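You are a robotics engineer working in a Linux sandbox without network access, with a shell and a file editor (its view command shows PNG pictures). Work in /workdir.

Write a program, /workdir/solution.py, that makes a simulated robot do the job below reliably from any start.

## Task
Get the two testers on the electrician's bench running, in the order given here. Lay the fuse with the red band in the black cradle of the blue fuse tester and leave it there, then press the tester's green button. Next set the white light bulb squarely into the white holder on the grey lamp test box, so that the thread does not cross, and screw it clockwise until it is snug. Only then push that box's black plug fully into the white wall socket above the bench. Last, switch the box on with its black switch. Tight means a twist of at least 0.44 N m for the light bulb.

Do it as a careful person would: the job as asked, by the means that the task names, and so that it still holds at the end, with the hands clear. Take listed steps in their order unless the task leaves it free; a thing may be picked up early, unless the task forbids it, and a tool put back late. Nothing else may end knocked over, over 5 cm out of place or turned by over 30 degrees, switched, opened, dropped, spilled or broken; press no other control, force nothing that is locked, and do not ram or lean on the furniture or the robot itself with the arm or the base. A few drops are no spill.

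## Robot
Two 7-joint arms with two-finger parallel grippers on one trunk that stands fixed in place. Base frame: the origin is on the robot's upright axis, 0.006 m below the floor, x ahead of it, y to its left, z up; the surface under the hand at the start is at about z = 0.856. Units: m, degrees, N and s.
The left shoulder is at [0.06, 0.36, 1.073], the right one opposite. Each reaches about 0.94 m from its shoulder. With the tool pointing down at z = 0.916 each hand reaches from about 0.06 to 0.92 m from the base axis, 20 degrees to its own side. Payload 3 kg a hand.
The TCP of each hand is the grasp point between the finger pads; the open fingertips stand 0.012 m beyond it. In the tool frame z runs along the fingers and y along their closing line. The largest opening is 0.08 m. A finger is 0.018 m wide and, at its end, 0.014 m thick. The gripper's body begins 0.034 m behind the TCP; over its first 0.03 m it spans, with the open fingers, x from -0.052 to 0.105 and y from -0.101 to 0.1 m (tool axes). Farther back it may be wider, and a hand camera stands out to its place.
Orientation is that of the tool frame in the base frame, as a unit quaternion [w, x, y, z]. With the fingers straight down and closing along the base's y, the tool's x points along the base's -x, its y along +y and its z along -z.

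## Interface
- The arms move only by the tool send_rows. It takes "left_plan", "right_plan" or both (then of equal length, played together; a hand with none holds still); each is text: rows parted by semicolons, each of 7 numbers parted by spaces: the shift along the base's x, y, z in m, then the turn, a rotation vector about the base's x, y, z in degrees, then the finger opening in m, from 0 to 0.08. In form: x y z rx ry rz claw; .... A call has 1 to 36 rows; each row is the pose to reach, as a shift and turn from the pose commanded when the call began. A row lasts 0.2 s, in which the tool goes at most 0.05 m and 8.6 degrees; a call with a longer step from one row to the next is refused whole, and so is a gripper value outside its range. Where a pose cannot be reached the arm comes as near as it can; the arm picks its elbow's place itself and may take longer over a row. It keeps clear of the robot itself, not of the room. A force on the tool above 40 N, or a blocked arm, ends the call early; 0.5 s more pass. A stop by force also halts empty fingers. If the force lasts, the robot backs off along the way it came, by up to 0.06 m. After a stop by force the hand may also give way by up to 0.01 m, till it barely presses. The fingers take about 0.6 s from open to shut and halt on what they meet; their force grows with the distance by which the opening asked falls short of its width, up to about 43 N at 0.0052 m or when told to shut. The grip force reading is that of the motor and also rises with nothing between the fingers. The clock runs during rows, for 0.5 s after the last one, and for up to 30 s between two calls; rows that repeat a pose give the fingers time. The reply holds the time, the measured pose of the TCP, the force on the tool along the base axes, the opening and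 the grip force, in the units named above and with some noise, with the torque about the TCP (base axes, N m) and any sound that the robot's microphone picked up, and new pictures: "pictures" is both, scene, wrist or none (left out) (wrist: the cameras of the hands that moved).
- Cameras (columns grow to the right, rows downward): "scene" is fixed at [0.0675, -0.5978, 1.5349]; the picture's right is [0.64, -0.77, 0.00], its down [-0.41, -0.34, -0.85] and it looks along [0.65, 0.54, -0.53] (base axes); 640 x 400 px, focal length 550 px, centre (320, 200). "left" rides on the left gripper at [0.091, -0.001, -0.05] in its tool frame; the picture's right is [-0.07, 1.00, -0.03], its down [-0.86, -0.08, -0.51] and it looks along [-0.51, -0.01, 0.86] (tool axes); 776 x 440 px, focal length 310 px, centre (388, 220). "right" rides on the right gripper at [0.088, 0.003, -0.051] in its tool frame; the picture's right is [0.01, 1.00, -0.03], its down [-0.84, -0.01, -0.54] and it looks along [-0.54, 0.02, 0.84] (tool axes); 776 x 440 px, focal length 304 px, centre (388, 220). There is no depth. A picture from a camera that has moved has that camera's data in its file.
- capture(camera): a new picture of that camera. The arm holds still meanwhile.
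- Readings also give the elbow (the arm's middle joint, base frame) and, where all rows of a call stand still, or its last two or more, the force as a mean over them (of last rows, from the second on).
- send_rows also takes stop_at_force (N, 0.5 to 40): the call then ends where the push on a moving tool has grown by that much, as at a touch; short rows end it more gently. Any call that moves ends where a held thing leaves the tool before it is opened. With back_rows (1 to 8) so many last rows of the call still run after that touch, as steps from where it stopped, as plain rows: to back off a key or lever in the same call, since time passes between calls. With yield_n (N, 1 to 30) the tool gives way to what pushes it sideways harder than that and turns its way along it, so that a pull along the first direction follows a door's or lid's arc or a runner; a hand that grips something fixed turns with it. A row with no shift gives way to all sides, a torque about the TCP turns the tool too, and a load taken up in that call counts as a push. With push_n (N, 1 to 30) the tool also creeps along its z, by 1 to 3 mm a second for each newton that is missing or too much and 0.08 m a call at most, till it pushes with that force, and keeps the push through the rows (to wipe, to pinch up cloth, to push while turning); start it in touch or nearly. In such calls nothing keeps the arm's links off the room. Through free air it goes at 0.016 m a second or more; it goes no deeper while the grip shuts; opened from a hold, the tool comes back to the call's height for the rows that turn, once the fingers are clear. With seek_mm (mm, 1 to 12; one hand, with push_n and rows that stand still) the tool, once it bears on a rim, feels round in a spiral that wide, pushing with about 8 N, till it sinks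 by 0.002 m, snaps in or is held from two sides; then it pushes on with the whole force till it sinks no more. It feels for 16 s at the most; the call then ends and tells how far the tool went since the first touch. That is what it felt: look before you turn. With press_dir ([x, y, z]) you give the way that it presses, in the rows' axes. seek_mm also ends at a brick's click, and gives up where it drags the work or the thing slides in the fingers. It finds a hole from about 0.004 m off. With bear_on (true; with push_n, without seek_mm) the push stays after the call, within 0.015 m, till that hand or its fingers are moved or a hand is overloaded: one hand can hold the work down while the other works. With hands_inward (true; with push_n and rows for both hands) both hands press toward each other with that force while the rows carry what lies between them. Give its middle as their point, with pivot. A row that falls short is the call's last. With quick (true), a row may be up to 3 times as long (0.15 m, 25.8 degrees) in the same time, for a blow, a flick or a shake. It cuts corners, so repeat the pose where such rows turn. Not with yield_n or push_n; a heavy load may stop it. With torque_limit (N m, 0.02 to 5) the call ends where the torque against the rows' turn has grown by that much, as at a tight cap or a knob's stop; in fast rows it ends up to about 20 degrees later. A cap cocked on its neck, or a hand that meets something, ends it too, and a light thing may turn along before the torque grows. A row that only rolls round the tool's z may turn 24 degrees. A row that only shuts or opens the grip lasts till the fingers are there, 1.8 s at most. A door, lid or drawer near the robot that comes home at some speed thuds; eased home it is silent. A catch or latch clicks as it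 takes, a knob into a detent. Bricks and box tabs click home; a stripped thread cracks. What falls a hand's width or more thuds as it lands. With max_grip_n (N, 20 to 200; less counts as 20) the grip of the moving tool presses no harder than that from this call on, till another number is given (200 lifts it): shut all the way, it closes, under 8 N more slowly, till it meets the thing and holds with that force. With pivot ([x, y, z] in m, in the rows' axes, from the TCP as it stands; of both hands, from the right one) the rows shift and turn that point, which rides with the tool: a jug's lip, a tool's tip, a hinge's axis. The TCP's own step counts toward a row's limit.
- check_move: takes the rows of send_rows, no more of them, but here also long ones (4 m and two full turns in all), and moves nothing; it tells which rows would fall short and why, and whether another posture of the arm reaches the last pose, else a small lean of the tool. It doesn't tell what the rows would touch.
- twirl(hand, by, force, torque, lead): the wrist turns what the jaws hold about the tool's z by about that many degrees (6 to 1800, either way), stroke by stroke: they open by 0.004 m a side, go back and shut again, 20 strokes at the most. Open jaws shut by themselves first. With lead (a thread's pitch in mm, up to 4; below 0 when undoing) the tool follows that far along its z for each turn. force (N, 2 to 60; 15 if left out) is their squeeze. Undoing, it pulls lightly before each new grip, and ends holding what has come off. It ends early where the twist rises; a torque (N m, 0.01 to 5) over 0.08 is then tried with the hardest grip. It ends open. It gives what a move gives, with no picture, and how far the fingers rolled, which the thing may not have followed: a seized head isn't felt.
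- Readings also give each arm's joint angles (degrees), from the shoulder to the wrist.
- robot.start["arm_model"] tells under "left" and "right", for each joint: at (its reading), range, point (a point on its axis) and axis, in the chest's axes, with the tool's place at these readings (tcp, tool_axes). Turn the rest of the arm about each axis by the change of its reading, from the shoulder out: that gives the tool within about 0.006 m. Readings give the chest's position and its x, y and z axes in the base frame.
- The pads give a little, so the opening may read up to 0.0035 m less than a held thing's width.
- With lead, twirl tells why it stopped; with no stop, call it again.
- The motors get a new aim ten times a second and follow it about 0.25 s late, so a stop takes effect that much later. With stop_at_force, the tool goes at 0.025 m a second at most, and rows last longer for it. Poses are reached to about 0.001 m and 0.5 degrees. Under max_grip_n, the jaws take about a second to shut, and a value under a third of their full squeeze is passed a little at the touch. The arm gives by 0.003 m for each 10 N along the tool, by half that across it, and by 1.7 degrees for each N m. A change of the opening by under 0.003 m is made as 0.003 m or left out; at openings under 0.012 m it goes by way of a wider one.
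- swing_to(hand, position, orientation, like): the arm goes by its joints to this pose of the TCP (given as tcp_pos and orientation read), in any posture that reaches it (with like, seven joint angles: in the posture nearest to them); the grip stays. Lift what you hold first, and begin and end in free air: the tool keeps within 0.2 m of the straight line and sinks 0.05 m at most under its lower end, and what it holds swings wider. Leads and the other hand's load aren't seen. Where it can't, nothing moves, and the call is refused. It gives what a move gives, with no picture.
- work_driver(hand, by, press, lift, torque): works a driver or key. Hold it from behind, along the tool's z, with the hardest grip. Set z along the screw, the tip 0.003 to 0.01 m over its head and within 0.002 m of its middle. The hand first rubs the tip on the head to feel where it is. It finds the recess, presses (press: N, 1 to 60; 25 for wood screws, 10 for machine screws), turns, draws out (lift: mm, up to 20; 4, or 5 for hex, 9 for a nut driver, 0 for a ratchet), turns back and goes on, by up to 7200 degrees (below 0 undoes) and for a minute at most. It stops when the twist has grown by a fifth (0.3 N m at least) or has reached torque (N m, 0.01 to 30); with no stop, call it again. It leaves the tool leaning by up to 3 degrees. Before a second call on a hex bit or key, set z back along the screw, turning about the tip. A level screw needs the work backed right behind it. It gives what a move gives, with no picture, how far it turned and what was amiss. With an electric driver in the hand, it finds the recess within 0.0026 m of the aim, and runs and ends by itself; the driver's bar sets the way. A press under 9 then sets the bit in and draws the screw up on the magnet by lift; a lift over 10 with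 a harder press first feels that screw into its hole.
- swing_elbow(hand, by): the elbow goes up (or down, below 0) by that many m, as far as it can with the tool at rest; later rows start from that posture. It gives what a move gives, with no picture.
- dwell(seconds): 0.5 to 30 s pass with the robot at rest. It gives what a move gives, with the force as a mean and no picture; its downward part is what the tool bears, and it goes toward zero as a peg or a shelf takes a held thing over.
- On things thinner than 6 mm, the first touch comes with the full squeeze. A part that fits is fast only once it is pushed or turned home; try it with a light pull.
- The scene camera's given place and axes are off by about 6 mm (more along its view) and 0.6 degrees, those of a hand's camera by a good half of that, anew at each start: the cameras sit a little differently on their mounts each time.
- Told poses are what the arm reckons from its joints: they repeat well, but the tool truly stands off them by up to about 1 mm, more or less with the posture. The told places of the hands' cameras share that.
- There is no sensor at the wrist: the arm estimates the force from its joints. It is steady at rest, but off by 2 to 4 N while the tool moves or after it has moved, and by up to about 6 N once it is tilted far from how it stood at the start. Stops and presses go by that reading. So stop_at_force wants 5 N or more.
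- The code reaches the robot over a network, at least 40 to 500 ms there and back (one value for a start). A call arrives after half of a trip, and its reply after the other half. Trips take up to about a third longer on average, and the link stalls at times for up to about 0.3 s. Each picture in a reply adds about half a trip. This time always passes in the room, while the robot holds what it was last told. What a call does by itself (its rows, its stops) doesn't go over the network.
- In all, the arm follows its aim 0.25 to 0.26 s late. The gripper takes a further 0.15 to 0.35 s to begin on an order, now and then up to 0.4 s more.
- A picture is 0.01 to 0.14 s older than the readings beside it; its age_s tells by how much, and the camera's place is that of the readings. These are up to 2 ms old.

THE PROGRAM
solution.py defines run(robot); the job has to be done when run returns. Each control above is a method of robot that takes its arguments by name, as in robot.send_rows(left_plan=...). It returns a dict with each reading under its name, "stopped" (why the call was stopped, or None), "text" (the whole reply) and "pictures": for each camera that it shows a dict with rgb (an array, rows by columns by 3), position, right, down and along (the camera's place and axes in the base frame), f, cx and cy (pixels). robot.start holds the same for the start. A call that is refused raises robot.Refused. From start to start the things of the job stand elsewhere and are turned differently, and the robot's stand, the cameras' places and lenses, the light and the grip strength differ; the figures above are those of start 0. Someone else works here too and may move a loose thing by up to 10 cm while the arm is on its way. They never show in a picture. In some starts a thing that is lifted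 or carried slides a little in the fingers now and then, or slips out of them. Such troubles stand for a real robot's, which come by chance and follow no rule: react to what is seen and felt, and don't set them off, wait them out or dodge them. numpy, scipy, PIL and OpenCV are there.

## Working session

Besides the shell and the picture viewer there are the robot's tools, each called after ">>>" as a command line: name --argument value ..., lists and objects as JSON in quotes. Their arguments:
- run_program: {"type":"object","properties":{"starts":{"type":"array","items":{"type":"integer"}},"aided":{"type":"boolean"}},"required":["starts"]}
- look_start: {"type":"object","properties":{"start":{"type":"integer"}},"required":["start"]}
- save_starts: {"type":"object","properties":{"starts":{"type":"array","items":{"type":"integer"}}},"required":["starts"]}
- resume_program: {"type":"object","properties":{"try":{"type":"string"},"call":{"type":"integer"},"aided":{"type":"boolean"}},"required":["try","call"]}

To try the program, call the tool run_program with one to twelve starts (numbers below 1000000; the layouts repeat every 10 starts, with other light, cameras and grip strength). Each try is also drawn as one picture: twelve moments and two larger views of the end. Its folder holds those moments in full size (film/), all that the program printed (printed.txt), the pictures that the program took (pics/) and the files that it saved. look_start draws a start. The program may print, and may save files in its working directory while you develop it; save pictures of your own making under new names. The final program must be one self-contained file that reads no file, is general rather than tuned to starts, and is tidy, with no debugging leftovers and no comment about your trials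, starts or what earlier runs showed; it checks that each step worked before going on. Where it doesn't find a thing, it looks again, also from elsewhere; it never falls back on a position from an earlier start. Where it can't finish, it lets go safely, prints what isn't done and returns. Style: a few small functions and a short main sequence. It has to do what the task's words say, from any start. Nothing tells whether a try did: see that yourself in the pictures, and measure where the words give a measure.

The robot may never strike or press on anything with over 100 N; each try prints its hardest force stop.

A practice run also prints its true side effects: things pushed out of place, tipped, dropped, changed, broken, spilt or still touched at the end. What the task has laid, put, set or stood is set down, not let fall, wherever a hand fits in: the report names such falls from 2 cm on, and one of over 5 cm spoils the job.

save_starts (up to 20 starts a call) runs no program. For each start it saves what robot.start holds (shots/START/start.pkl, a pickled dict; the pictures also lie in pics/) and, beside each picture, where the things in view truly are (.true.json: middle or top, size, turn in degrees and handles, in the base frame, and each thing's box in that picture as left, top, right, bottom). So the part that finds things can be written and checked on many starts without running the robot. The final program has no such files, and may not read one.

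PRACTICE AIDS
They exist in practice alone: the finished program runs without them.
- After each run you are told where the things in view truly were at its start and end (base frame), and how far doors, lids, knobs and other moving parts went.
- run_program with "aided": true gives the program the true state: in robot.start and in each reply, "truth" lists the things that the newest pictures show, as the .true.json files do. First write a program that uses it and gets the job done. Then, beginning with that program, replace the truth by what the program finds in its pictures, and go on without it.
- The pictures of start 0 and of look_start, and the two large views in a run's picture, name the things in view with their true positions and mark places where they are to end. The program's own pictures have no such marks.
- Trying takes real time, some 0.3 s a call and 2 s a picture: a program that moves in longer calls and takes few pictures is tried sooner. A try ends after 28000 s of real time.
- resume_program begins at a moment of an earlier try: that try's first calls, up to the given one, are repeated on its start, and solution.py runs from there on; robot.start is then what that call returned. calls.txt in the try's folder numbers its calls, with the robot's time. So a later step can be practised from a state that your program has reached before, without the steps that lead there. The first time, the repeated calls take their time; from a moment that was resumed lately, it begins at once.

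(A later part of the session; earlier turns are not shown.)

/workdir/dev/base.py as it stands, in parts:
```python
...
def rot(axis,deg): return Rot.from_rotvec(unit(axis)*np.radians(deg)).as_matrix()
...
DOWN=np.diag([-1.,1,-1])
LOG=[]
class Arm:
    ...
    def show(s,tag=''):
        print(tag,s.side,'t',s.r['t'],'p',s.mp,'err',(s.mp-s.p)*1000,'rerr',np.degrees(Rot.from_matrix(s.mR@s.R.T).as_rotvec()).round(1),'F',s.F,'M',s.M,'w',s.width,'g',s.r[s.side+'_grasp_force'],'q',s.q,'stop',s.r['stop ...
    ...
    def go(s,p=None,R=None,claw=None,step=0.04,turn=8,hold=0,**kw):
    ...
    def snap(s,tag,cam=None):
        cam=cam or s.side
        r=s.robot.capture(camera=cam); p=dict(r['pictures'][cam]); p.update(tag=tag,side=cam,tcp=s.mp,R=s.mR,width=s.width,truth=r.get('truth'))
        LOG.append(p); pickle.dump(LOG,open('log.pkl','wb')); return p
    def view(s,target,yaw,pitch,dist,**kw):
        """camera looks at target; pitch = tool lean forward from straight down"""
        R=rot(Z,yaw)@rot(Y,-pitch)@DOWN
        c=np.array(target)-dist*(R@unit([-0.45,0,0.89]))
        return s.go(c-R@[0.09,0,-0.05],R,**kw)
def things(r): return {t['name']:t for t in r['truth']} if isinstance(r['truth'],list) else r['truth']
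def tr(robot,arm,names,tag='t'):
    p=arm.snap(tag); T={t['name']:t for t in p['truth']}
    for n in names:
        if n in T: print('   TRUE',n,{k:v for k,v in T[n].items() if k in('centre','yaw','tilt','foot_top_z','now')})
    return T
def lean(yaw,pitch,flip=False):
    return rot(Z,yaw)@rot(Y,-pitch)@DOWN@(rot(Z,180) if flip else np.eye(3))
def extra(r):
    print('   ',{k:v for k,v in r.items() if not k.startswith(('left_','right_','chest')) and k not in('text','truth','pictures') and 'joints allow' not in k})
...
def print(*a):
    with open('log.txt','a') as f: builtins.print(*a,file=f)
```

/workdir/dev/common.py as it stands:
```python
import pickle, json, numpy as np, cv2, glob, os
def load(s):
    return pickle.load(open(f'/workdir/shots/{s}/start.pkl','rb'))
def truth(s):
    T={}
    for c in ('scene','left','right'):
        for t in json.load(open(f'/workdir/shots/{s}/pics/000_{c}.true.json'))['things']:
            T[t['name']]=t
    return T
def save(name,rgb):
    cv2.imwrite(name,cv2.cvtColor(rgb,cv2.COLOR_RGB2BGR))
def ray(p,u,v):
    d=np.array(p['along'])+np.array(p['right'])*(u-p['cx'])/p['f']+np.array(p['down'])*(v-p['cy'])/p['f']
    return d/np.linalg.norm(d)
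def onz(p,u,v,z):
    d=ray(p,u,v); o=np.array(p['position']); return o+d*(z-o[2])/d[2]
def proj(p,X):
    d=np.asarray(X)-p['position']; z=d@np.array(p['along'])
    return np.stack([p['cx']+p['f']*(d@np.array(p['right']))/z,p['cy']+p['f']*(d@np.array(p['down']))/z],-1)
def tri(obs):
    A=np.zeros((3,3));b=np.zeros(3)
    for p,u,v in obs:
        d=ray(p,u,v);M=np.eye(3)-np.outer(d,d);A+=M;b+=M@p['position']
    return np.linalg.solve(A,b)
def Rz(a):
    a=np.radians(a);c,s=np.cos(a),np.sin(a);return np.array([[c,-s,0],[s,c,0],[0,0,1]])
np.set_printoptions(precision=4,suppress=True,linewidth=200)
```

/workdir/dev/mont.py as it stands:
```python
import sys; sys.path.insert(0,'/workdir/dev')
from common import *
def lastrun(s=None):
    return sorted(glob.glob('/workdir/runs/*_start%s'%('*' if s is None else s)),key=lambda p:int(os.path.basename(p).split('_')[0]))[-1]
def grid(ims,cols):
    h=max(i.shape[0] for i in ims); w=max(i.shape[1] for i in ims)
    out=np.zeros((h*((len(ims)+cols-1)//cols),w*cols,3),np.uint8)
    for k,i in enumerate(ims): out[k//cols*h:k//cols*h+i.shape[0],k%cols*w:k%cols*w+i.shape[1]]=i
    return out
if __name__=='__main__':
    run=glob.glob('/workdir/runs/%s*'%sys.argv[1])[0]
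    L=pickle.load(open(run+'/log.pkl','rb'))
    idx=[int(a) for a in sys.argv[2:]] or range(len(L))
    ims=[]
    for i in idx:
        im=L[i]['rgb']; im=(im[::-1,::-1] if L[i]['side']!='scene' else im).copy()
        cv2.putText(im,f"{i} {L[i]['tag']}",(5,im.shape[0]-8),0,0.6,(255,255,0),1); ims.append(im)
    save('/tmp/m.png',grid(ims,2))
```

```bash
cd /workdir; cat > dev/e4.py <<'E'
def run(robot):
    L,R=Arm(robot,'left'),Arm(robot,'right')
    T=things(robot.start); box=T['lamp test box']; z0=box['foot_top_z'][0]; P='lamp test box plug'; N=[P]
    so=T['lamp test box socket']; wy=so['yaw']+90; S=np.array(so['centre']); n=rot(Z,wy)@X
    c=np.array([*T[P]['centre'][:2],z0+0.034]); cord=T[P]['yaw']-90
    R.go(c+[0,0,0.08],lean(cord-90,0),claw=0.075); tr(robot,R,N); R.go(c,step=0.01); R.show('at'); tr(robot,R,N)
    R.go(claw=0,hold=2); R.show('ygrip'); tr(robot,R,N)
    R.go(c+[0,0,0.02]); R.go(c+[0.03,0,0.02],lean(cord-90-55,0),step=0.01,turn=5); R.show('turned'); tr(robot,R,N)
    R.go(c+[0.03,0,0],step=0.005); R.go(claw=0.075,hold=3); R.go(R.p+[0,0,0.05],step=0.02); T=tr(robot,R,N); robot.dwell(seconds=3); T=tr(robot,R,N)
    c=np.array([*T[P]['centre'][:2],z0+0.034]); cord=T[P]['yaw']-90
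    R.go(c+[0,0,0.05],lean(cord,0),claw=0.06); R.go(c,step=0.01); R.go(claw=0,hold=2); R.show('xgrip'); tr(robot,R,N)
    R.go(c+[0,0,0.12],step=0.02); R.show('up'); tr(robot,R,N); R.snap('s','scene')
    R.go(S-n*0.06,lean(wy,90),step=0.02,turn=6); R.show('front'); tr(robot,R,N); R.snap('s','scene')
    r=R.go(S-n*0.026,step=0.002,stop_at_force=6); R.show('touch'); tr(robot,R,N)
    r=R.go(hold=5,push_n=28,seek_mm=5); R.show('seek'); extra(r); tr(robot,R,N)
    R.go(claw=0.06,hold=3); R.go(R.p-n*0.05); tr(robot,R,N); R.snap('s','scene')
E
cat dev/base.py dev/e4.py > solution.py; cat > dev/lg <<'E'
#!/bin/bash
cat /workdir/runs/$1*/log.txt | sed -e 's/ err .*rerr \[[^]]*\]//; s/TRUE //; s/.centre.: //; s/.foot_top_z.://; s/the commanded pose.*//; s/  */ /g' | grep -v "^ {'stopped': None, 't': [0-9.]*}" | cut -c1-${2:-330}
E
chmod +x dev/lg
```

```text
(no output)
```

>>> run_program --starts '[0]' --aided true

```text
start 0: the program ran to its end; ended at 50 s after 33 calls; force stops 0; side effects: lamp tester plug is still touched; lamp tester cord is still touched; picture: runs/010_start0/film.png
truly, at the start (base frame, m): red fuse middle [0.609, 0.108, 0.865], turned 1.0 degrees; fuse cradle top [0.451, 0.264, 0.898], turned -84.0 degrees; fuse test button middle [0.54, 0.228, 0.902], slid to -0.0 (shut 0.0, open 0.004); lamp test box middle [0.749, -0.134, 0.904], turned 7.0 degrees; lamp test box plug middle [0.777, -0.368, 0.878], turned 152.0 degrees; lamp test box socket middle [0.96, -0.334, 1.026], turned -83.0 degrees; lamp test switch middle [0.808, -0.21, 0.885], turned to -0.0 degrees (shut 0.0, open 50.0); caps drawer middle [0.811, 0.152, 1.313], slid to 0.0251 (shut 0.0, open 0.128); buttons drawer middle [0.798, 0.251, 1.248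], slid to 0.0253 (shut 0.0, open 0.128); couplers drawer middle [0.835, 0.155, 1.248], slid to 0.0 (shut 0.0, open 0.128); spares drawer middle [0.848, 0.056, 1.313], slid to -0.0 (shut 0.0, open 0.128); bushes drawer middle [0.848, 0.056, 1.248], slid to 0.0 (shut 0.0, open 0.128); tails drawer middle [0.823, 0.254, 1.313], slid to 0.0 (shut 0.0, open 0.128); markers drawer middle [0.872, -0.143, 1.248], slid to -0.0 (shut 0.0, open 0.128); lock rings drawer middle [0.86, -0.044, 1.248], slid to 0.0 (shut 0.0, open 0.128); labels drawer middle [0.811, 0.353, 1.248], slid to -0.0 (shut 0.0, open 0.128)
truly, at the end (base frame, m): red fuse middle [0.609, 0.108, 0.865], turned 1.0 degrees; fuse cradle top [0.451, 0.264, 0.898], turned -84.0 degrees; fuse test button middle [0.54, 0.228, 0.902], slid to -0.0 (shut 0.0, open 0.004); lamp test box middle [0.748, -0.167, 0.904], turned -11.0 degrees; lamp test box plug middle [0.853, -0.338, 0.991], turned 103.0 degrees; lamp test box socket middle [0.96, -0.334, 1.026], turned -83.0 degrees; lamp test box cord middle [0.877, -0.244, 0.961]; markers drawer middle [0.872, -0.143, 1.248], slid to -0.0 (shut 0.0, open 0.128); markers packet middle [0.904, -0.13, 1.246], turned -87.0 degrees; caps drawer middle [0.811, 0.152, 1.313], slid to 0.0251 (shut 0.0, open 0.128); saddles drawer middle [0.872, -0.143, 1.313], slid to -0.0 (shut 0.0, open 0.128); saddles packet middle [0.894, -0.14, 1.311], turned -79.0 degrees; double socket plate middle [0.561, -0.279, 0.87], turned -86.0 degrees; cable connector middle [0.634, -0.56, 0.866], turned 7.0 degrees; double socket plate middle [0.559, -0.278, 0.861], turned -89.0 degrees; buttons drawer middle [0.798, 0.251, 1.248], slid to 0.0253 (shut 0.0, open 0.128)
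truly, parts that move: fuse test button slides from 0 (shut) to 4 (open) mm: -0 at the start, -0 to -0 on the way, -0 at the end; lamp test switch turns from 0 (shut) to 50 (open) degrees: -0 at the start, -0 to -0 on the way, -0 at the end; caps drawer slides from 0 (shut) to 128 (open) mm: 25.1 at the start, 25.1 to 25.1 on the way, 25.1 at the end; buttons drawer slides from 0 (shut) to 128 (open) mm: 25.3 at the start, 25.3 to 25.3 on the way, 25.3 at the end; couplers drawer slides from 0 (shut) to 128 (open) mm: 0 at the start, 0 to 0 on the way, 0 at the end; spares drawer slides from 0 (shut) to 128 (open) mm: -0 at the start, -0 to -0 on the way, -0 at the end; bushes drawer slides from 0 (shut) to 128 (open) mm: 0 at the start, 0 to 0 on the way, 0 at the end; tails drawer slides from 0 (shut) to 128 (open) mm: 0 at the start, 0 to 0 on the way, 0 at the end
```

```bash
cd /workdir; dev/lg 010 500; python3 dev/mont.py 010 2 5 7 9 10 13
```

```text
 lamp test box plug {[0.777, -0.368, 0.878], 'yaw': 152.0, 'tilt': 1, [0.856, 0.899]}
at right t 5.4 p [ 0.7773 -0.3681 0.8905] F [0.1 1.1 1. ] M [-0.07 -0.02 0.08] w 0.075 g 0.1 q [-1. 41.2 0.4 84.8 -0.4 54. 27.8] stop None
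 lamp test box plug {[0.777, -0.369, 0.877], 'yaw': 152.0, 'tilt': 19, [0.85, 0.903]}
ygrip right t 7.8 p [ 0.7775 -0.3679 0.8901] F [0.5 1.3 0.5] M [-0.06 0. 0.09] w 0.0561 g 43.1 q [-1.1 41.2 0.5 84.9 -0.3 53.8 27.7] stop None
 lamp test box plug {[0.775, -0.377, 0.877], 'yaw': 155.0, 'tilt': 19, [0.85, 0.903]}
turned right t 11.7 p [ 0.8074 -0.3671 0.9097] F [ 0.4 1.3 -0.2] M [ 0.2 -0.01 0.14] w 0.0561 g 42.4 q [ 5.8 46.3 -9. 73.5 7.6 60.7 78.5] stop None
 lamp test box plug {[0.799, -0.371, 0.896], 'yaw': 100.0, 'tilt': 19, [0.869, 0.923]}
 lamp test box plug {[0.796, -0.372, 0.878], 'yaw': 138.0, 'tilt': 5, [0.854, 0.901]}
 lamp test box plug {[0.796, -0.372, 0.878], 'yaw': 138.0, 'tilt': 5, [0.854, 0.901]}
xgrip right t 28.4 p [ 0.796 -0.3721 0.89 ] F [-0.6 1.2 0.8] M [0.01 0.01 0.08] w 0.036 g 43.2 q [ -9.4 45.5 11.5 78.2 -9.9 57.1 -44. ] stop None
 lamp test box plug {[0.797, -0.372, 0.878], 'yaw': 138.0, 'tilt': 5, [0.854, 0.901]}
up right t 30.5 p [ 0.7963 -0.3716 1.0088] F [ 1. 1.7 -2.4] M [-0.11 0.23 0.03] w 0.036 g 42.8 q [ -9.4 38.5 12.3 72.2 -8.4 70.2 -45.1] stop None
 lamp test box plug {[0.797, -0.371, 0.997], 'yaw': 138.0, 'tilt': 6, [0.974, 1.02]}
front right t 36.1 p [ 0.8961 -0.3434 1.0249] F [-2.3 -0.7 1.3] M [0.22 0.26 0.07] w 0.036 g 42.9 q [ -12.3 41.5 16.5 81.4 164.1 27. -178.8] stop None
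 lamp test box plug {[0.907, -0.342, 1.025], 'yaw': 99.0, 'tilt': 80, [1.001, 1.049]}
touch right t 39.9 p [ 0.9172 -0.3399 1.0252] F [-2.7 -0.7 0.5] M [ 0.1 -0.03 0.03] w 0.036 g 42.5 q [ -10.5 45.8 15.7 74. 162.9 24.4 -177.6] stop stopped in row 13 (right hand): the force on the tool changed by as much as was asked; 
 lamp test box plug {[0.928, -0.339, 1.025], 'yaw': 99.0, 'tilt': 80, [1.001, 1.049]}
seek right t 45.9 p [ 0.9223 -0.3386 1.0298] F [-5.3 -0.3 1.4] M [ 0.23 -0.16 -0.17] w 0.036 g 43.2 q [ -9.8 46.6 15.3 72. 162. 23.6 -174.7] stop stopped in row 6 (right hand): it sank and bears again, or is held from two sides; 
 {'stopped': 'stopped in row 6 (right hand): it sank and bears again, or is held from two sides; 
 lamp test box plug {[0.933, -0.337, 1.029], 'yaw': 99.0, 'tilt': 80, [1.006, 1.053]}
 lamp test box plug {[0.853, -0.339, 0.992], 'yaw': 103.0, 'tilt': 88, [0.971, 1.012]}
```

View /tmp/m.png

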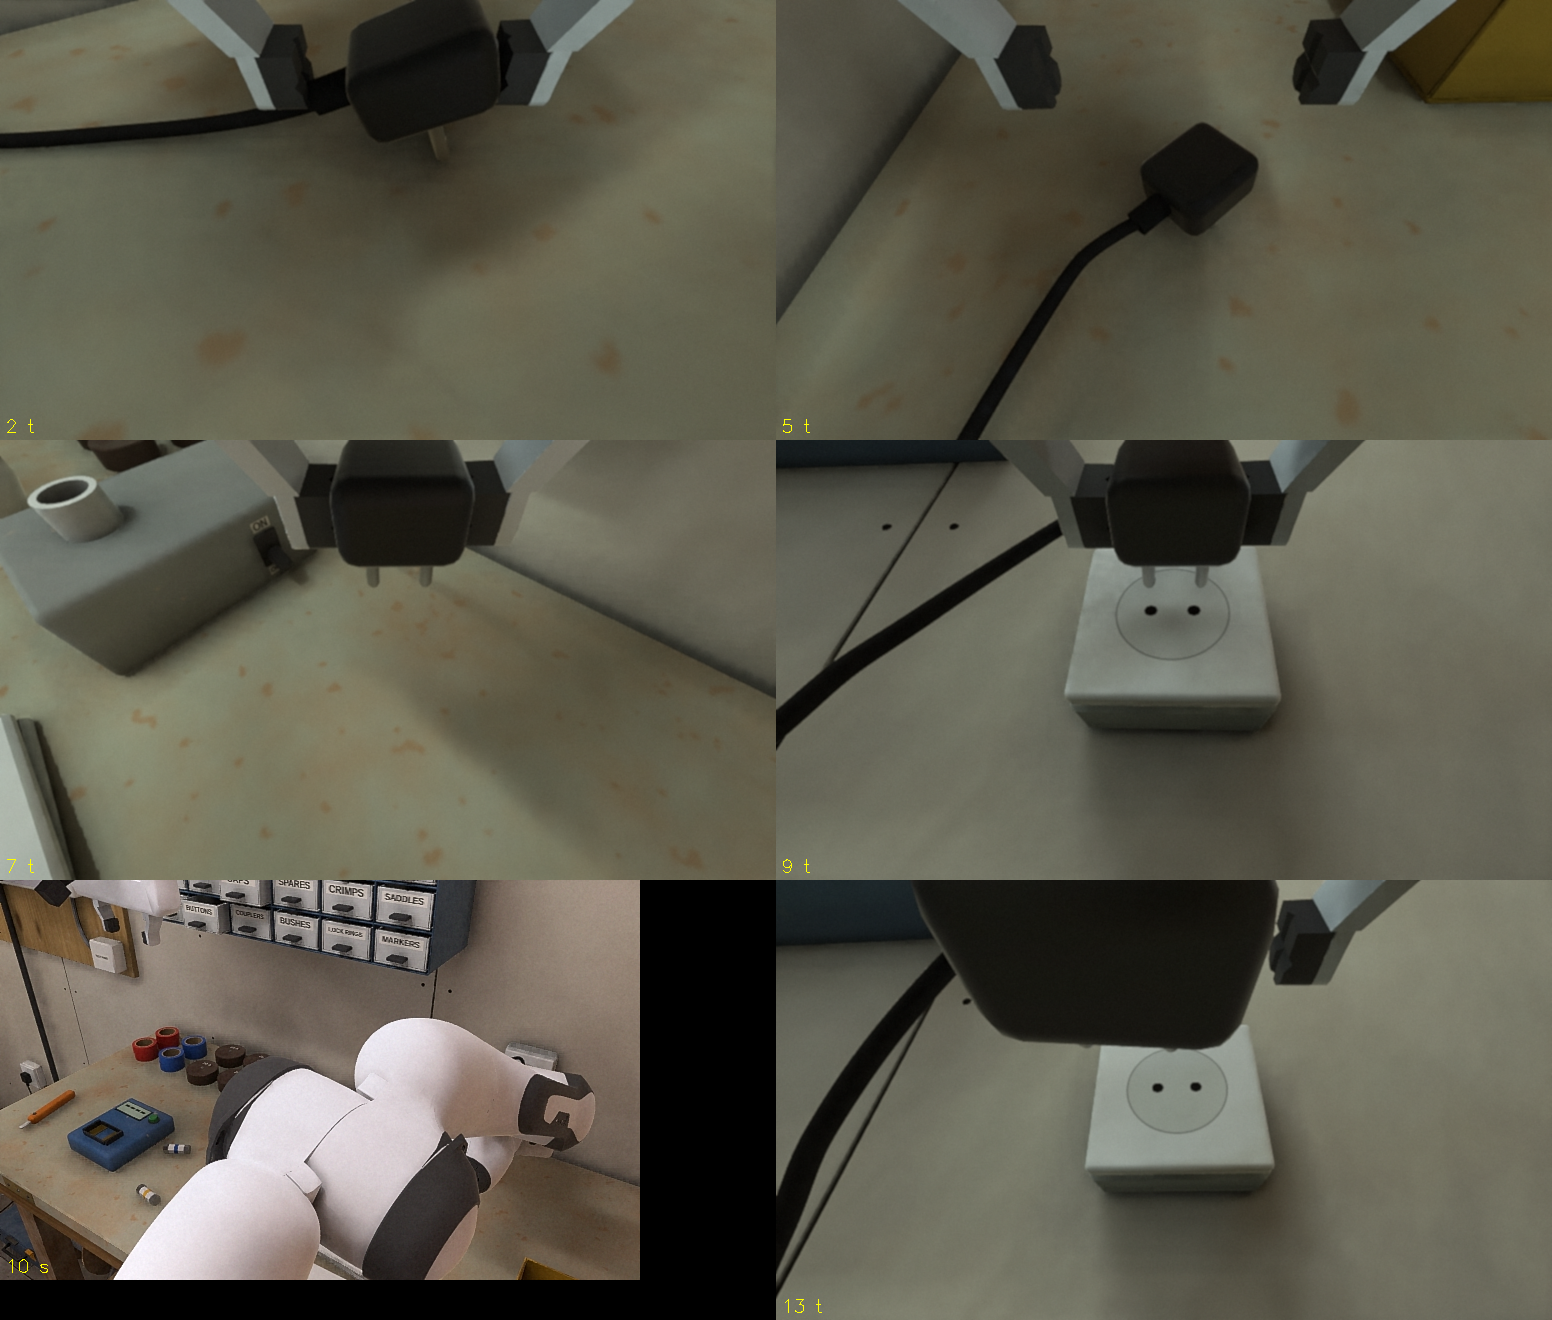

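```bash
cd /workdir
cat > dev/e4.py <<'E'
def run(robot):
    L,R=Arm(robot,'left'),Arm(robot,'right')
    T=things(robot.start); box=T['lamp test box']; z0=box['foot_top_z'][0]; P='lamp test box plug'; N=[P,'lamp test box']
    so=T['lamp test box socket']; wy=so['yaw']+90; S=np.array(so['centre']); n=rot(Z,wy)@X
    c=np.array([*T[P]['centre'][:2],z0+0.034]); cord=T[P]['yaw']-90
    R.go(c+[0,0,0.15],lean(-60,0),claw=0.06)
    G=lean(cord,20,True)
    R.go(c-G[:,2]*0.06,G); tr(robot,R,N); R.go(c,step=0.01); R.go(claw=0,hold=2); R.show('xgrip'); tr(robot,R,N)
    R.go(c+[0.02,0,0.05],step=0.02); R.go(c+[0.06,0.02,0.08],lean(-50,20),step=0.02,turn=6); R.show('up'); tr(robot,R,N)
    R.go(S-n*0.06,lean(wy,70),step=0.02,turn=6); R.show('front'); tr(robot,R,N)
    for k in range(12):
        R.go(S-n*(0.048-0.0025*k),step=0.001,hold=2); T=things(R.r)
        print(k,'F',R.F,'tcp',((R.mp-S)@rot(Z,wy)*1000).round(1),'plug',((T[P]['centre']-S)@rot(Z,wy)*1000).round(1),T[P]['tilt']); extra(R.r)
    tr(robot,R,N)
    R.go(claw=0.06,hold=3); R.go(R.p-R.R[:,2]*0.05); tr(robot,R,N)
E
cat dev/base.py dev/e4.py > solution.py
```

```text
(no output)
```

>>> run_program --starts '[0]' --aided true

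```text
start 0: the program ran to its end; ended at 43 s after 27 calls; force stops 0; side effects: none; picture: runs/011_start0/film.png
truly, at the start (base frame, m): red fuse middle [0.609, 0.108, 0.865], turned 1.0 degrees; fuse cradle top [0.451, 0.264, 0.898], turned -84.0 degrees; fuse test button middle [0.54, 0.228, 0.902], slid to -0.0 (shut 0.0, open 0.004); lamp test box middle [0.749, -0.134, 0.904], turned 7.0 degrees; lamp test box plug middle [0.777, -0.368, 0.878], turned 152.0 degrees; lamp test box socket middle [0.96, -0.334, 1.026], turned -83.0 degrees; lamp test switch middle [0.808, -0.21, 0.885], turned to -0.0 degrees (shut 0.0, open 50.0); caps drawer middle [0.811, 0.152, 1.313], slid to 0.0251 (shut 0.0, open 0.128); buttons drawer middle [0.798, 0.251, 1.248], slid to 0.0253 (shut 0.0, open 0.128); couplers drawer middle [0.835, 0.155, 1.248], slid to 0.0 (shut 0.0, open 0.128); spares drawer middle [0.848, 0.056, 1.313], slid to -0.0 (shut 0.0, open 0.128); bushes drawer middle [0.848, 0.056, 1.248], slid to 0.0 (shut 0.0, open 0.128); tails drawer middle [0.823, 0.254, 1.313], slid to 0.0 (shut 0.0, open 0.128); markers drawer middle [0.872, -0.143, 1.248], slid to -0.0 (shut 0.0, open 0.128); lock rings drawer middle [0.86, -0.044, 1.248], slid to 0.0 (shut 0.0, open 0.128); labels drawer middle [0.811, 0.353, 1.248], slid to -0.0 (shut 0.0, open 0.128)
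truly, at the end (base frame, m): red fuse middle [0.609, 0.108, 0.865], turned 1.0 degrees; fuse cradle top [0.451, 0.264, 0.898], turned -84.0 degrees; fuse test button middle [0.54, 0.228, 0.902], slid to -0.0 (shut 0.0, open 0.004); lamp test box middle [0.749, -0.134, 0.904], turned 7.0 degrees; lamp test box plug middle [0.946, -0.335, 1.026], turned -83.0 degrees; lamp test box socket middle [0.96, -0.334, 1.026], turned -83.0 degrees; lamp test box cord middle [0.91, -0.206, 0.909]; markers drawer middle [0.872, -0.143, 1.248], slid to -0.0 (shut 0.0, open 0.128); markers packet middle [0.904, -0.13, 1.246], turned -87.0 degrees; saddles packet middle [0.894, -0.14, 1.311], turned -79.0 degrees; saddles drawer middle [0.872, -0.143, 1.313], slid to -0.0 (shut 0.0, open 0.128); caps drawer middle [0.811, 0.152, 1.313], slid to 0.0251 (shut 0.0, open 0.128); lock rings drawer middle [0.86, -0.044, 1.248], slid to 0.0 (shut 0.0, open 0.128); buttons drawer middle [0.798, 0.251, 1.248], slid to 0.0253 (shut 0.0, open 0.128); couplers drawer middle [0.835, 0.155, 1.248], slid to 0.0 (shut 0.0, open 0.128); spares drawer middle [0.848, 0.056, 1.313], slid to -0.0 (shut 0.0, open 0.128)
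truly, parts that move: fuse test button slides from 0 (shut) to 4 (open) mm: -0 at the start, -0 to -0 on the way, -0 at the end; lamp test switch turns from 0 (shut) to 50 (open) degrees: -0 at the start, -0 to -0 on the way, -0 at the end; caps drawer slides from 0 (shut) to 128 (open) mm: 25.1 at the start, 25.1 to 25.1 on the way, 25.1 at the end; buttons drawer slides from 0 (shut) to 128 (open) mm: 25.3 at the start, 25.3 to 25.3 on the way, 25.3 at the end; couplers drawer slides from 0 (shut) to 128 (open) mm: 0 at the start, 0 to 0 on the way, 0 at the end; spares drawer slides from 0 (shut) to 128 (open) mm: -0 at the start, -0 to -0 on the way, -0 at the end; bushes drawer slides from 0 (shut) to 128 (open) mm: 0 at the start, 0 to 0 on the way, 0 at the end; tails drawer slides from 0 (shut) to 128 (open) mm: 0 at the start, 0 to 0 on the way, 0 at the end
```

```bash
cd /workdir; dev/lg 011 500 | uniq; grep -n capture runs/011*/calls.txt; python3 dev/mont.py 011 1 3 4 5
```

```text
 lamp test box plug {[0.777, -0.368, 0.878], 'yaw': 152.0, 'tilt': 1, [0.856, 0.899]}
 lamp test box {[0.749, -0.134, 0.904], 'yaw': 7.0, 'tilt': 0, [0.856, 0.951]}
xgrip right t 9.0 p [ 0.7771 -0.3682 0.8897] F [-0.7 -0.3 -0.2] M [ 0.08 0.03 -0.11] w 0.036 g 43.0 q [-2.8 38.1 -0.8 92.9 27.4 43.8 95.7] stop None
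 lamp test box plug {[0.777, -0.368, 0.878], 'yaw': 152.0, 'tilt': 1, [0.856, 0.899]}
 lamp test box {[0.749, -0.134, 0.904], 'yaw': 7.0, 'tilt': 0, [0.856, 0.951]}
up right t 13.8 p [ 0.8375 -0.3484 0.9702] F [0.8 0.5 0.3] M [ 0.11 0.07 -0.13] w 0.036 g 42.9 q [ 9.8 41.6 -8.4 76.4 -13.7 51.1 61.8] stop None
 lamp test box plug {[0.841, -0.354, 0.96], 'yaw': -140.0, 'tilt': 41, [0.931, 0.989]}
 lamp test box {[0.749, -0.134, 0.904], 'yaw': 7.0, 'tilt': 0, [0.856, 0.951]}
front right t 17.3 p [ 0.8998 -0.3406 1.0268] F [-1.7 -0.5 0.5] M [ 0.33 -0.13 -0.03] w 0.036 g 43.0 q [ 10.9 51. -25.3 81.3 -38.5 -29.6 49.6] stop None
 lamp test box plug {[0.911, -0.341, 1.024], 'yaw': -84.0, 'tilt': 90, [1.004, 1.044]}
 lamp test box {[0.749, -0.134, 0.904], 'yaw': 7.0, 'tilt': 0, [0.856, 0.951]}
0 F [-2. -1.2 1.8] tcp [-48.6 0.1 -0.2] plug [-37.3 -0.5 -2. ] 90
1 F [-1.5 -1.2 2.5] tcp [-45.6 0.2 -0.3] plug [-34.4 -0.8 -3. ] 90
2 F [-2.2 -1.7 1.8] tcp [-43.2 0.1 -0.3] plug [-32.4 -1.1 -3. ] 90
3 F [-6. -1.1 3.5] tcp [-41.6 0.8 1.4] plug [-30.3 -0.3 -1. ] 90
4 F [-5.3 0.5 4.9] tcp [-37.7 1. 2.1] plug [-27.2 0.3 0. ] 90
5 F [-8.1 0.4 4.3] tcp [-37.1 0.9 2.4] plug [-26.2 0.2 0. ] 90
6 F [-9.6 0.5 3.9] tcp [-34.7 0.8 2.3] plug [-23.2 -0.2 0. ] 90
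7 F [-9.2 -0.2 4.5] tcp [-31.7 0.9 2.1] plug [-21.1 0.6 0. ] 90
8 F [-12.5 -0.5 4.5] tcp [-30. 0.8 2.2] plug [-19.1 0.3 0. ] 90
9 F [-18.2 -0.1 4.5] tcp [-29.2 0.8 2.5] plug [-18.1 0.2 0. ] 90
10 F [-23.2 -0.2 4.5] tcp [-28.1 0.9 2.4] plug [-17.1 0.1 0. ] 90
11 F [-32.6 4.9 2.3] tcp [-24.9 0.8 2.3] plug [-14.1 -0.3 0. ] 90
 {'stopped': None, 't': 39.3, 'heard': 'snap'}
 lamp test box plug {[0.946, -0.336, 1.026], 'yaw': -83.0, 'tilt': 90, [1.006, 1.046]}
 lamp test box {[0.749, -0.134, 0.904], 'yaw': 7.0, 'tilt': 0, [0.856, 0.951]}
 lamp test box plug {[0.946, -0.335, 1.026], 'yaw': -83.0, 'tilt': 90, [1.006, 1.046]}
 lamp test box {[0.749, -0.134, 0.904], 'yaw': 7.0, 'tilt': 0, [0.856, 0.951]}
3:3 5.2 s capture
6:6 9.1 s capture
9:9 13.9 s capture
11:11 17.4 s capture
24:24 39.4 s capture
27:27 43.0 s capture
```

View /tmp/m.png

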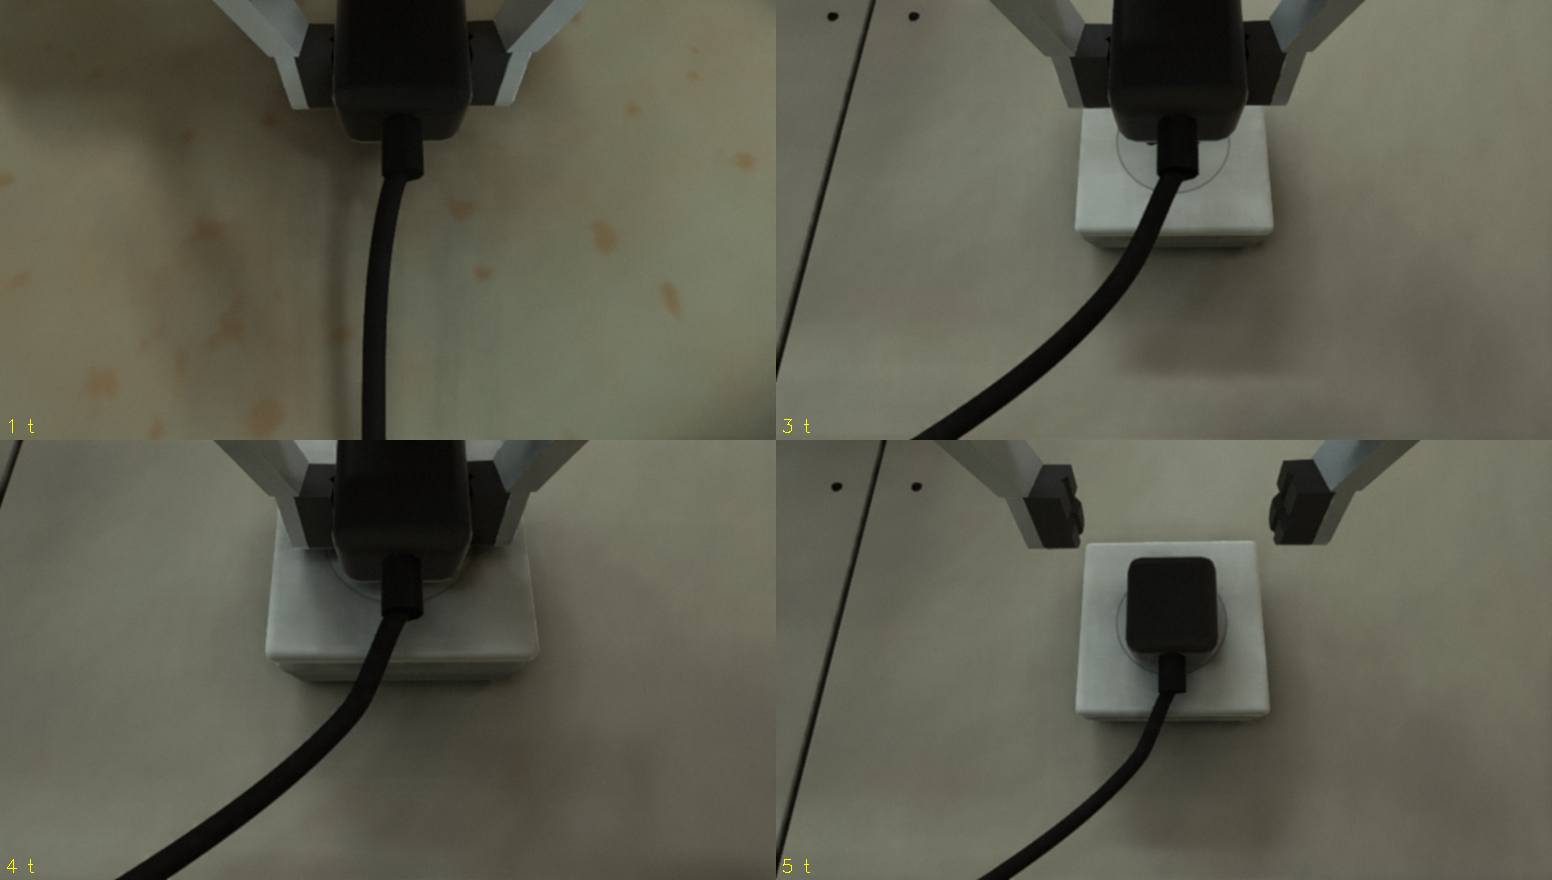

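```bash
cd /workdir; cat > dev/e5.py <<'E'
def run(robot):
    L,R=Arm(robot,'left'),Arm(robot,'right'); R.claw=0
    P='lamp test box plug'; N=[P,'lamp test box','lamp test switch']; z0=0.856
    wy=6.6; S=np.array([0.96,-0.334,1.026]); W=rot(Z,wy); n=W@X
    G=lean(wy,70); tip=G.T@W@[0.0325,-0.0008,-0.0025]
    for dy,dz,tilt,roll in ((0,4,0,0),(0,-5,0,0),(4,0,0,0),(-3,3,0,0),(0,0,6,0),(0,0,-10,0),(0,0,15,0),(0,2,-7,0),(0,0,0,8),(0,0,0,0)):
        Rr=rot(n,roll)@lean(wy,70+tilt); p=S+W@[-0.011,dy/1000,dz/1000]-Rr@tip
        R.go(p-n*0.005,Rr,step=0.005,turn=4)
        r=R.go(p+n*0.010,step=0.0015,stop_at_force=15); T=things(r)
        print((dy,dz,tilt,roll),'F',R.F,'in',((R.mp-p)@W*1000).round(1),'plug',((T[P]['centre']-S)@W*1000).round(1),T[P]['tilt'],bool(r['stopped']),r.get('heard'))
        if (dy,dz,tilt,roll)!=(0,0,0,0): r=R.go(p-n*0.006,step=0.003); print('    out tilt',things(r)[P]['tilt'])
    R.go(claw=0.06,hold=3); R.go(R.p-R.R[:,2]*0.04); robot.dwell(seconds=3); tr(robot,R,N)
    R.go(S-n*0.07,claw=0.01,hold=3); r=R.go(S-n*0.03,step=0.002,stop_at_force=30); R.show('push'); extra(r)
    R.go(R.p-R.R[:,2]*0.05); tr(robot,R,N)
    B=np.array([0.749,-0.134,z0]); piv=B+W@[0.05,-0.07,0.035]; out=-W@Y
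    arc=lambda a:piv+0.027*(out*np.cos(np.radians(a))+Z*np.sin(np.radians(a)))
    G=lean(wy+90,15)
    R.go(arc(-25)+[-0.05,-0.05,0.15],lean(wy+40,25),claw=0.03); R.go(arc(-25)+out*0.02+[0,0,0.06],G); R.show(); tr(robot,R,N)
    R.go(arc(-25),step=0.005,stop_at_force=10); R.show('at'); tr(robot,R,N); R.go(claw=0,hold=3); R.show('pinch'); tr(robot,R,N)
    for a in range(-18,33,7):
        r=R.go(arc(a),step=0.002); T=things(r); print(a,R.F,R.width,T['lamp test switch']['now'],T['lamp test box']['tilt'],T['lamp test box']['centre'],r.get('heard'))
    R.go(claw=0.03,hold=3); R.go(R.p+out*0.02+[0,0,0.04]); tr(robot,R,N)
E
cat dev/base.py dev/e5.py > solution.py
```

```text
(no output)
```

>>> resume_program --try "011_start0" --call 11 --aided true

```text
start 0: the program ran to its end; ended at 107 s after 55 calls; force stops 0; side effects: none; picture: runs/012_start0/film.png
truly, at the start (base frame, m): red fuse middle [0.609, 0.108, 0.865], turned 1.0 degrees; fuse cradle top [0.451, 0.264, 0.898], turned -84.0 degrees; fuse test button middle [0.54, 0.228, 0.902], slid to -0.0 (shut 0.0, open 0.004); lamp test box middle [0.749, -0.134, 0.904], turned 7.0 degrees; lamp test box plug middle [0.777, -0.368, 0.878], turned 152.0 degrees; lamp test box socket middle [0.96, -0.334, 1.026], turned -83.0 degrees; lamp test switch middle [0.808, -0.21, 0.885], turned to -0.0 degrees (shut 0.0, open 50.0); caps drawer middle [0.811, 0.152, 1.313], slid to 0.0251 (shut 0.0, open 0.128); buttons drawer middle [0.798, 0.251, 1.248], slid to 0.0253 (shut 0.0, open 0.128); couplers drawer middle [0.835, 0.155, 1.248], slid to 0.0 (shut 0.0, open 0.128); spares drawer middle [0.848, 0.056, 1.313], slid to -0.0 (shut 0.0, open 0.128); bushes drawer middle [0.848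, 0.056, 1.248], slid to 0.0 (shut 0.0, open 0.128); tails drawer middle [0.823, 0.254, 1.313], slid to 0.0 (shut 0.0, open 0.128); markers drawer middle [0.872, -0.143, 1.248], slid to -0.0 (shut 0.0, open 0.128); lock rings drawer middle [0.86, -0.044, 1.248], slid to 0.0 (shut 0.0, open 0.128); labels drawer middle [0.811, 0.353, 1.248], slid to -0.0 (shut 0.0, open 0.128)
truly, at the end (base frame, m): red fuse middle [0.609, 0.108, 0.865], turned 1.0 degrees; fuse cradle top [0.451, 0.264, 0.898], turned -84.0 degrees; fuse test button middle [0.54, 0.228, 0.902], slid to -0.0 (shut 0.0, open 0.004); lamp test box middle [0.749, -0.136, 0.904], turned 4.0 degrees; lamp test box plug middle [0.947, -0.335, 1.026], turned -83.0 degrees; lamp test box socket middle [0.96, -0.334, 1.026], turned -83.0 degrees; lamp test switch middle [0.806, -0.215, 0.886], turned to 0.0 degrees (shut 0.0, open 50.0); lamp test box cord middle [0.913, -0.21, 0.906]; double socket plate middle [0.561, -0.279, 0.87], turned -86.0 degrees; double socket plate middle [0.559, -0.278, 0.861], turned -89.0 degrees; light bulb middle [0.644, 0.028, 0.91], turned 8.0 degrees; markers drawer middle [0.872, -0.143, 1.248], slid to -0.0 (shut 0.0, open 0.128); single back box middle [0.514, -0.126, 0.874], turned -79.0 degrees; markers packet middle [0.904, -0.13, 1.246], turned -87.0 degrees; caps drawer middle [0.811, 0.152, 1.313], slid to 0.0251 (shut 0.0, open 0.128); lock rings drawer middle [0.86, -0.044, 1.248], slid to 0.0 (shut 0.0, open 0.128)
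truly, parts that move: fuse test button slides from 0 (shut) to 4 (open) mm: -0 at the start, -0 to -0 on the way, -0 at the end; lamp test switch turns from 0 (shut) to 50 (open) degrees: -0 at the start, -0 to 0.1 on the way, 0 at the end; caps drawer slides from 0 (shut) to 128 (open) mm: 25.1 at the start, 25.1 to 25.1 on the way, 25.1 at the end; buttons drawer slides from 0 (shut) to 128 (open) mm: 25.3 at the start, 25.3 to 25.3 on the way, 25.3 at the end; couplers drawer slides from 0 (shut) to 128 (open) mm: 0 at the start, 0 to 0 on the way, 0 at the end; spares drawer slides from 0 (shut) to 128 (open) mm: -0 at the start, -0 to -0 on the way, -0 at the end; bushes drawer slides from 0 (shut) to 128 (open) mm: 0 at the start, 0 to 0 on the way, 0 at the end; tails drawer slides from 0 (shut) to 128 (open) mm: 0 at the start, 0 to 0 on the way, 0 at the end
```

```bash
cd /workdir; dev/lg 012 300 | awk '!s[$0]++'; python3 dev/mont.py 012 0 2 4 5
```

```text
(0, 4, 0, 0) F [-2.7 -0.8 2. ] in [0.3 0.3 0.1] plug [-32.1 0.7 4. ] 90 True None
 out tilt 90
(0, -5, 0, 0) F [-2.2 -1.5 1.9] in [ 0.4 -0.3 -0.9] plug [-32.2 -0.3 -6. ] 90 True None
(4, 0, 0, 0) F [-3.2 -1.4 2. ] in [ 0.6 -0.8 0.9] plug [-31.8 3.7 1. ] 90 True None
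(-3, 3, 0, 0) F [-3.9 -0.9 1.1] in [ 0.5 0.6 -0.7] plug [-32.5 -2.3 2. ] 90 True None
(0, 0, 6, 0) F [-3.5 -0.6 2.6] in [6.3 0.1 0.6] plug [-26.2 0. -2. ] 96 True None
 out tilt 96
(0, 0, -10, 0) F [-2.6 -0.9 0.6] in [ 4.6 -0. -0.1] plug [-27.2 0.1 3. ] 80 True None
 out tilt 80
(0, 0, 15, 0) F [-3.2 -1.3 5.1] in [5.7 0.1 4.8] plug [-26.2 0. -2. ] 98 True None
 out tilt 98
(0, 2, -7, 0) F [-2.6 -1.8 -0.4] in [ 4.7 0.1 -2. ] plug [-26.2 0. 2. ] 83 True None
 out tilt 83
(0, 0, 0, 8) F [-2.5 -1.2 2.4] in [0.2 0.5 0.2] plug [-31.1 0.6 0. ] 90 True None
(0, 0, 0, 0) F [-7.3 -1.7 1.3] in [ 9.2 -0. 0.2] plug [-22.1 0.5 0. ] 90 False None
 lamp test box plug {[0.938, -0.336, 1.026], 'yaw': -84.0, 'tilt': 91, [1.006, 1.046]}
 lamp test box {[0.749, -0.134, 0.904], 'yaw': 7.0, 'tilt': 0, [0.856, 0.951]}
 lamp test switch {[0.808, -0.21, 0.885], 'now': -0.0}
push right t 81.8 p [ 0.9117 -0.3415 1.0263] F [-8.7 -1.8 3.6] M [ 0.16 -0.02 -0.04] w 0.0099 g 0.0 q [-12. 50.3 17.5 84.7 -5.8 -22.7 -9.4] stop stopped in row 17 (right hand): the force on the tool changed by as much as was asked; 
 {'stopped': "stopped in row 17 (right hand): the force on the tool changed by as much as was asked; 
 lamp test box plug {[0.947, -0.335, 1.026], 'yaw': -83.0, 'tilt': 90, [1.006, 1.046]}
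 right t 88.4 p [ 0.8127 -0.2405 0.9395] F [-0.7 -0.5 -0.1] M [ 0.14 -0.15 -0.15] w 0.0301 g 0.1 q [-25.1 61.3 54. 65. -32.3 70.6 -76.7] stop None
at right t 92.6 p [ 0.8104 -0.2209 0.88 ] F [-0.2 -0.5 0.8] M [0.19 0.06 0.03] w 0.0301 g 0.0 q [-23.7 65.9 52.9 66.7 -35.4 65.2 -74.8] stop None
pinch right t 94.7 p [ 0.8105 -0.2208 0.8798] F [-3.4 -1.6 1.1] M [0.12 0. 0.05] w 0.013 g 42.6 q [-23.5 66. 52.9 66.3 -35.4 65.5 -75.3] stop None
 lamp test switch {[0.809, -0.21, 0.885], 'now': 0.0}
-18 [-2.6 0.3 -5.4] 0.013 0.1 0 [0.749, -0.134, 0.904] None
-11 [-1.5 0.2 -6. ] 0.0127 -0.0 2 [0.75, -0.135, 0.906] None
-4 [-0.8 0.9 -6.2] 0.0127 -0.0 3 [0.75, -0.134, 0.907] None
3 [-1.8 0.7 -6.7] 0.0127 0.0 4 [0.75, -0.134, 0.908] None
10 [-1.5 1. -8.3] 0.0127 -0.0 5 [0.75, -0.133, 0.91] None
17 [-0.6 0.5 -7.3] 0.0127 -0.0 6 [0.75, -0.132, 0.911] None
24 [ 0. -0.6 -6.8] 0.0127 -0.0 7 [0.75, -0.131, 0.912] None
31 [ 1.3 -2. -6.1] 0.0127 -0.0 9 [0.75, -0.13, 0.914] None
 lamp test box {[0.749, -0.136, 0.904], 'yaw': 4.0, 'tilt': 0, [0.856, 0.951]}
 lamp test switch {[0.806, -0.215, 0.886], 'now': 0.0}
```

View /tmp/m.png

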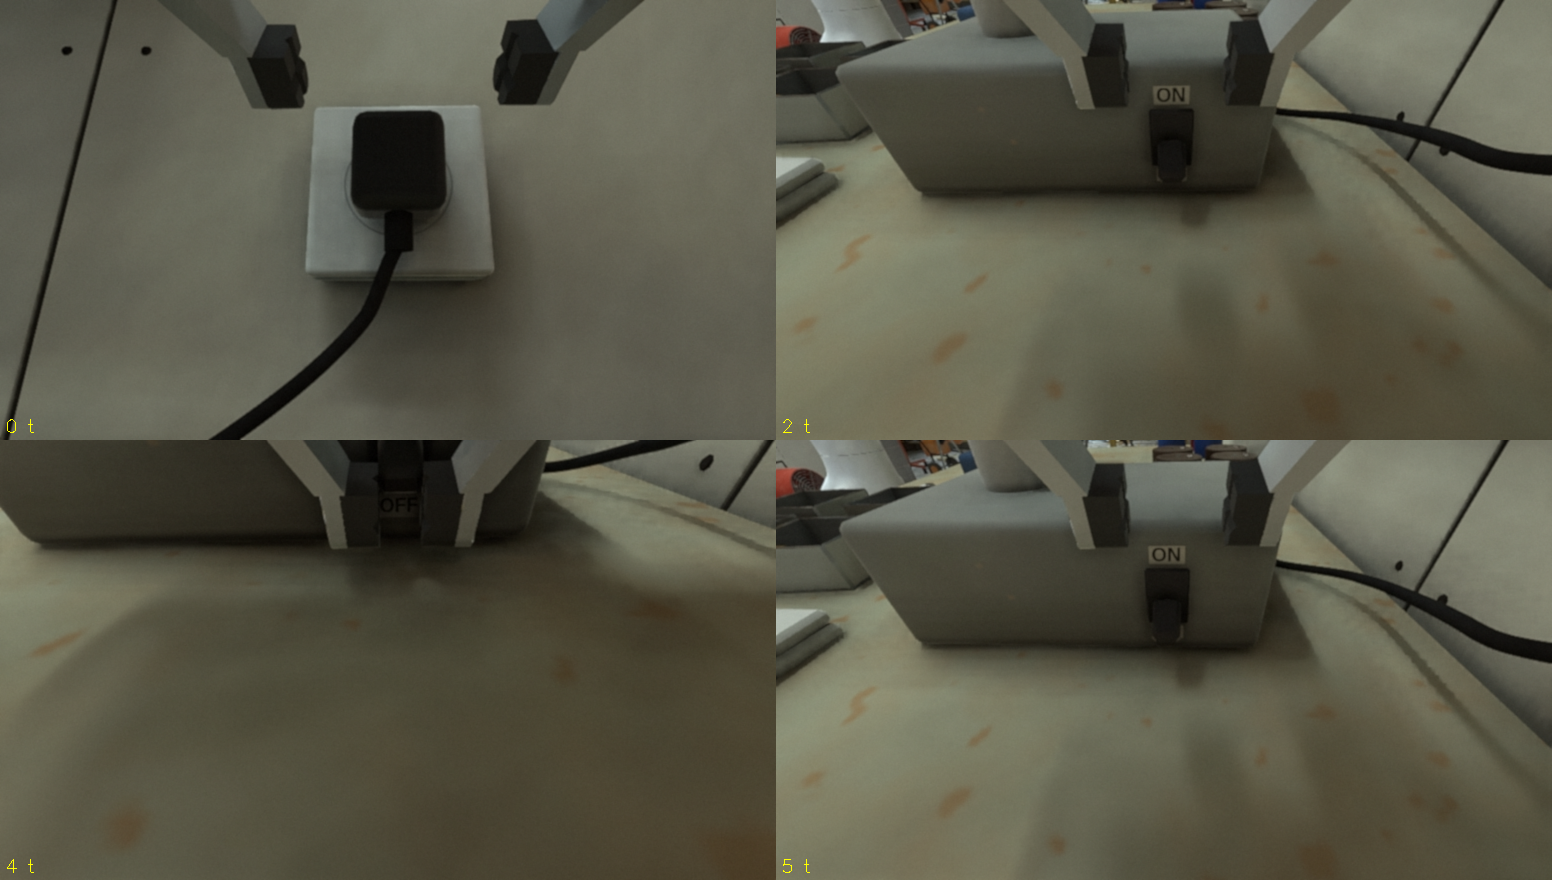

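```bash
cd /workdir
cat > dev/e6.py <<'E'
def run(robot):
    L,R=Arm(robot,'left'),Arm(robot,'right')
    T=things(robot.start); box=T['lamp test box']; z0=box['foot_top_z'][0]; N=['lamp test box','lamp test switch']
    R.go([0.45,-0.2,1.2],DOWN)
    c=np.array([0.45,-0.2,1.3]); L.view(c,-90,55,0.4); L.snap('hand'); LOG[-1]['other']=(R.mp,R.mR,R.q)
    R.go(R=lean(90,0)); L.snap('hand'); LOG[-1]['other']=(R.mp,R.mR,R.q); L.go([0.45,0.35,1.25],DOWN)
    wy=box['yaw']; W=rot(Z,wy)
    B=np.array([*box['centre'][:2],z0]); piv=B+W@[0.05,-0.07,0.035]; out=-W@Y
    arc=lambda a:piv+0.025*(out*np.cos(np.radians(a))+Z*np.sin(np.radians(a)))
    G=lean(wy+90,45,True)
    R.go(arc(-25)+out*0.05+[0,0,0.2],lean(wy+90,20,True),claw=0.03); R.go(arc(-25)-G[:,2]*0.06,G); R.show(); tr(robot,R,N)
    R.go(arc(-25),step=0.005,stop_at_force=10); R.show('at'); R.go(claw=0,hold=3); R.show('pinch'); tr(robot,R,N)
    for a in range(-20,21,5):
        r=R.go(arc(a),lean(wy+90,20-a,True),step=0.002,turn=3); T=things(r); print(a,R.F,R.M,R.width,T['lamp test switch']['now'],T['lamp test box']['tilt'],T['lamp test box']['centre'],r.get('heard'))
    r=R.go(claw=0.03,hold=3); extra(r); R.go(R.p+out*0.04+[0,0,0.04],G); tr(robot,R,N)
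E
cat dev/base.py dev/e6.py > solution.py
```

```text
(no output)
```

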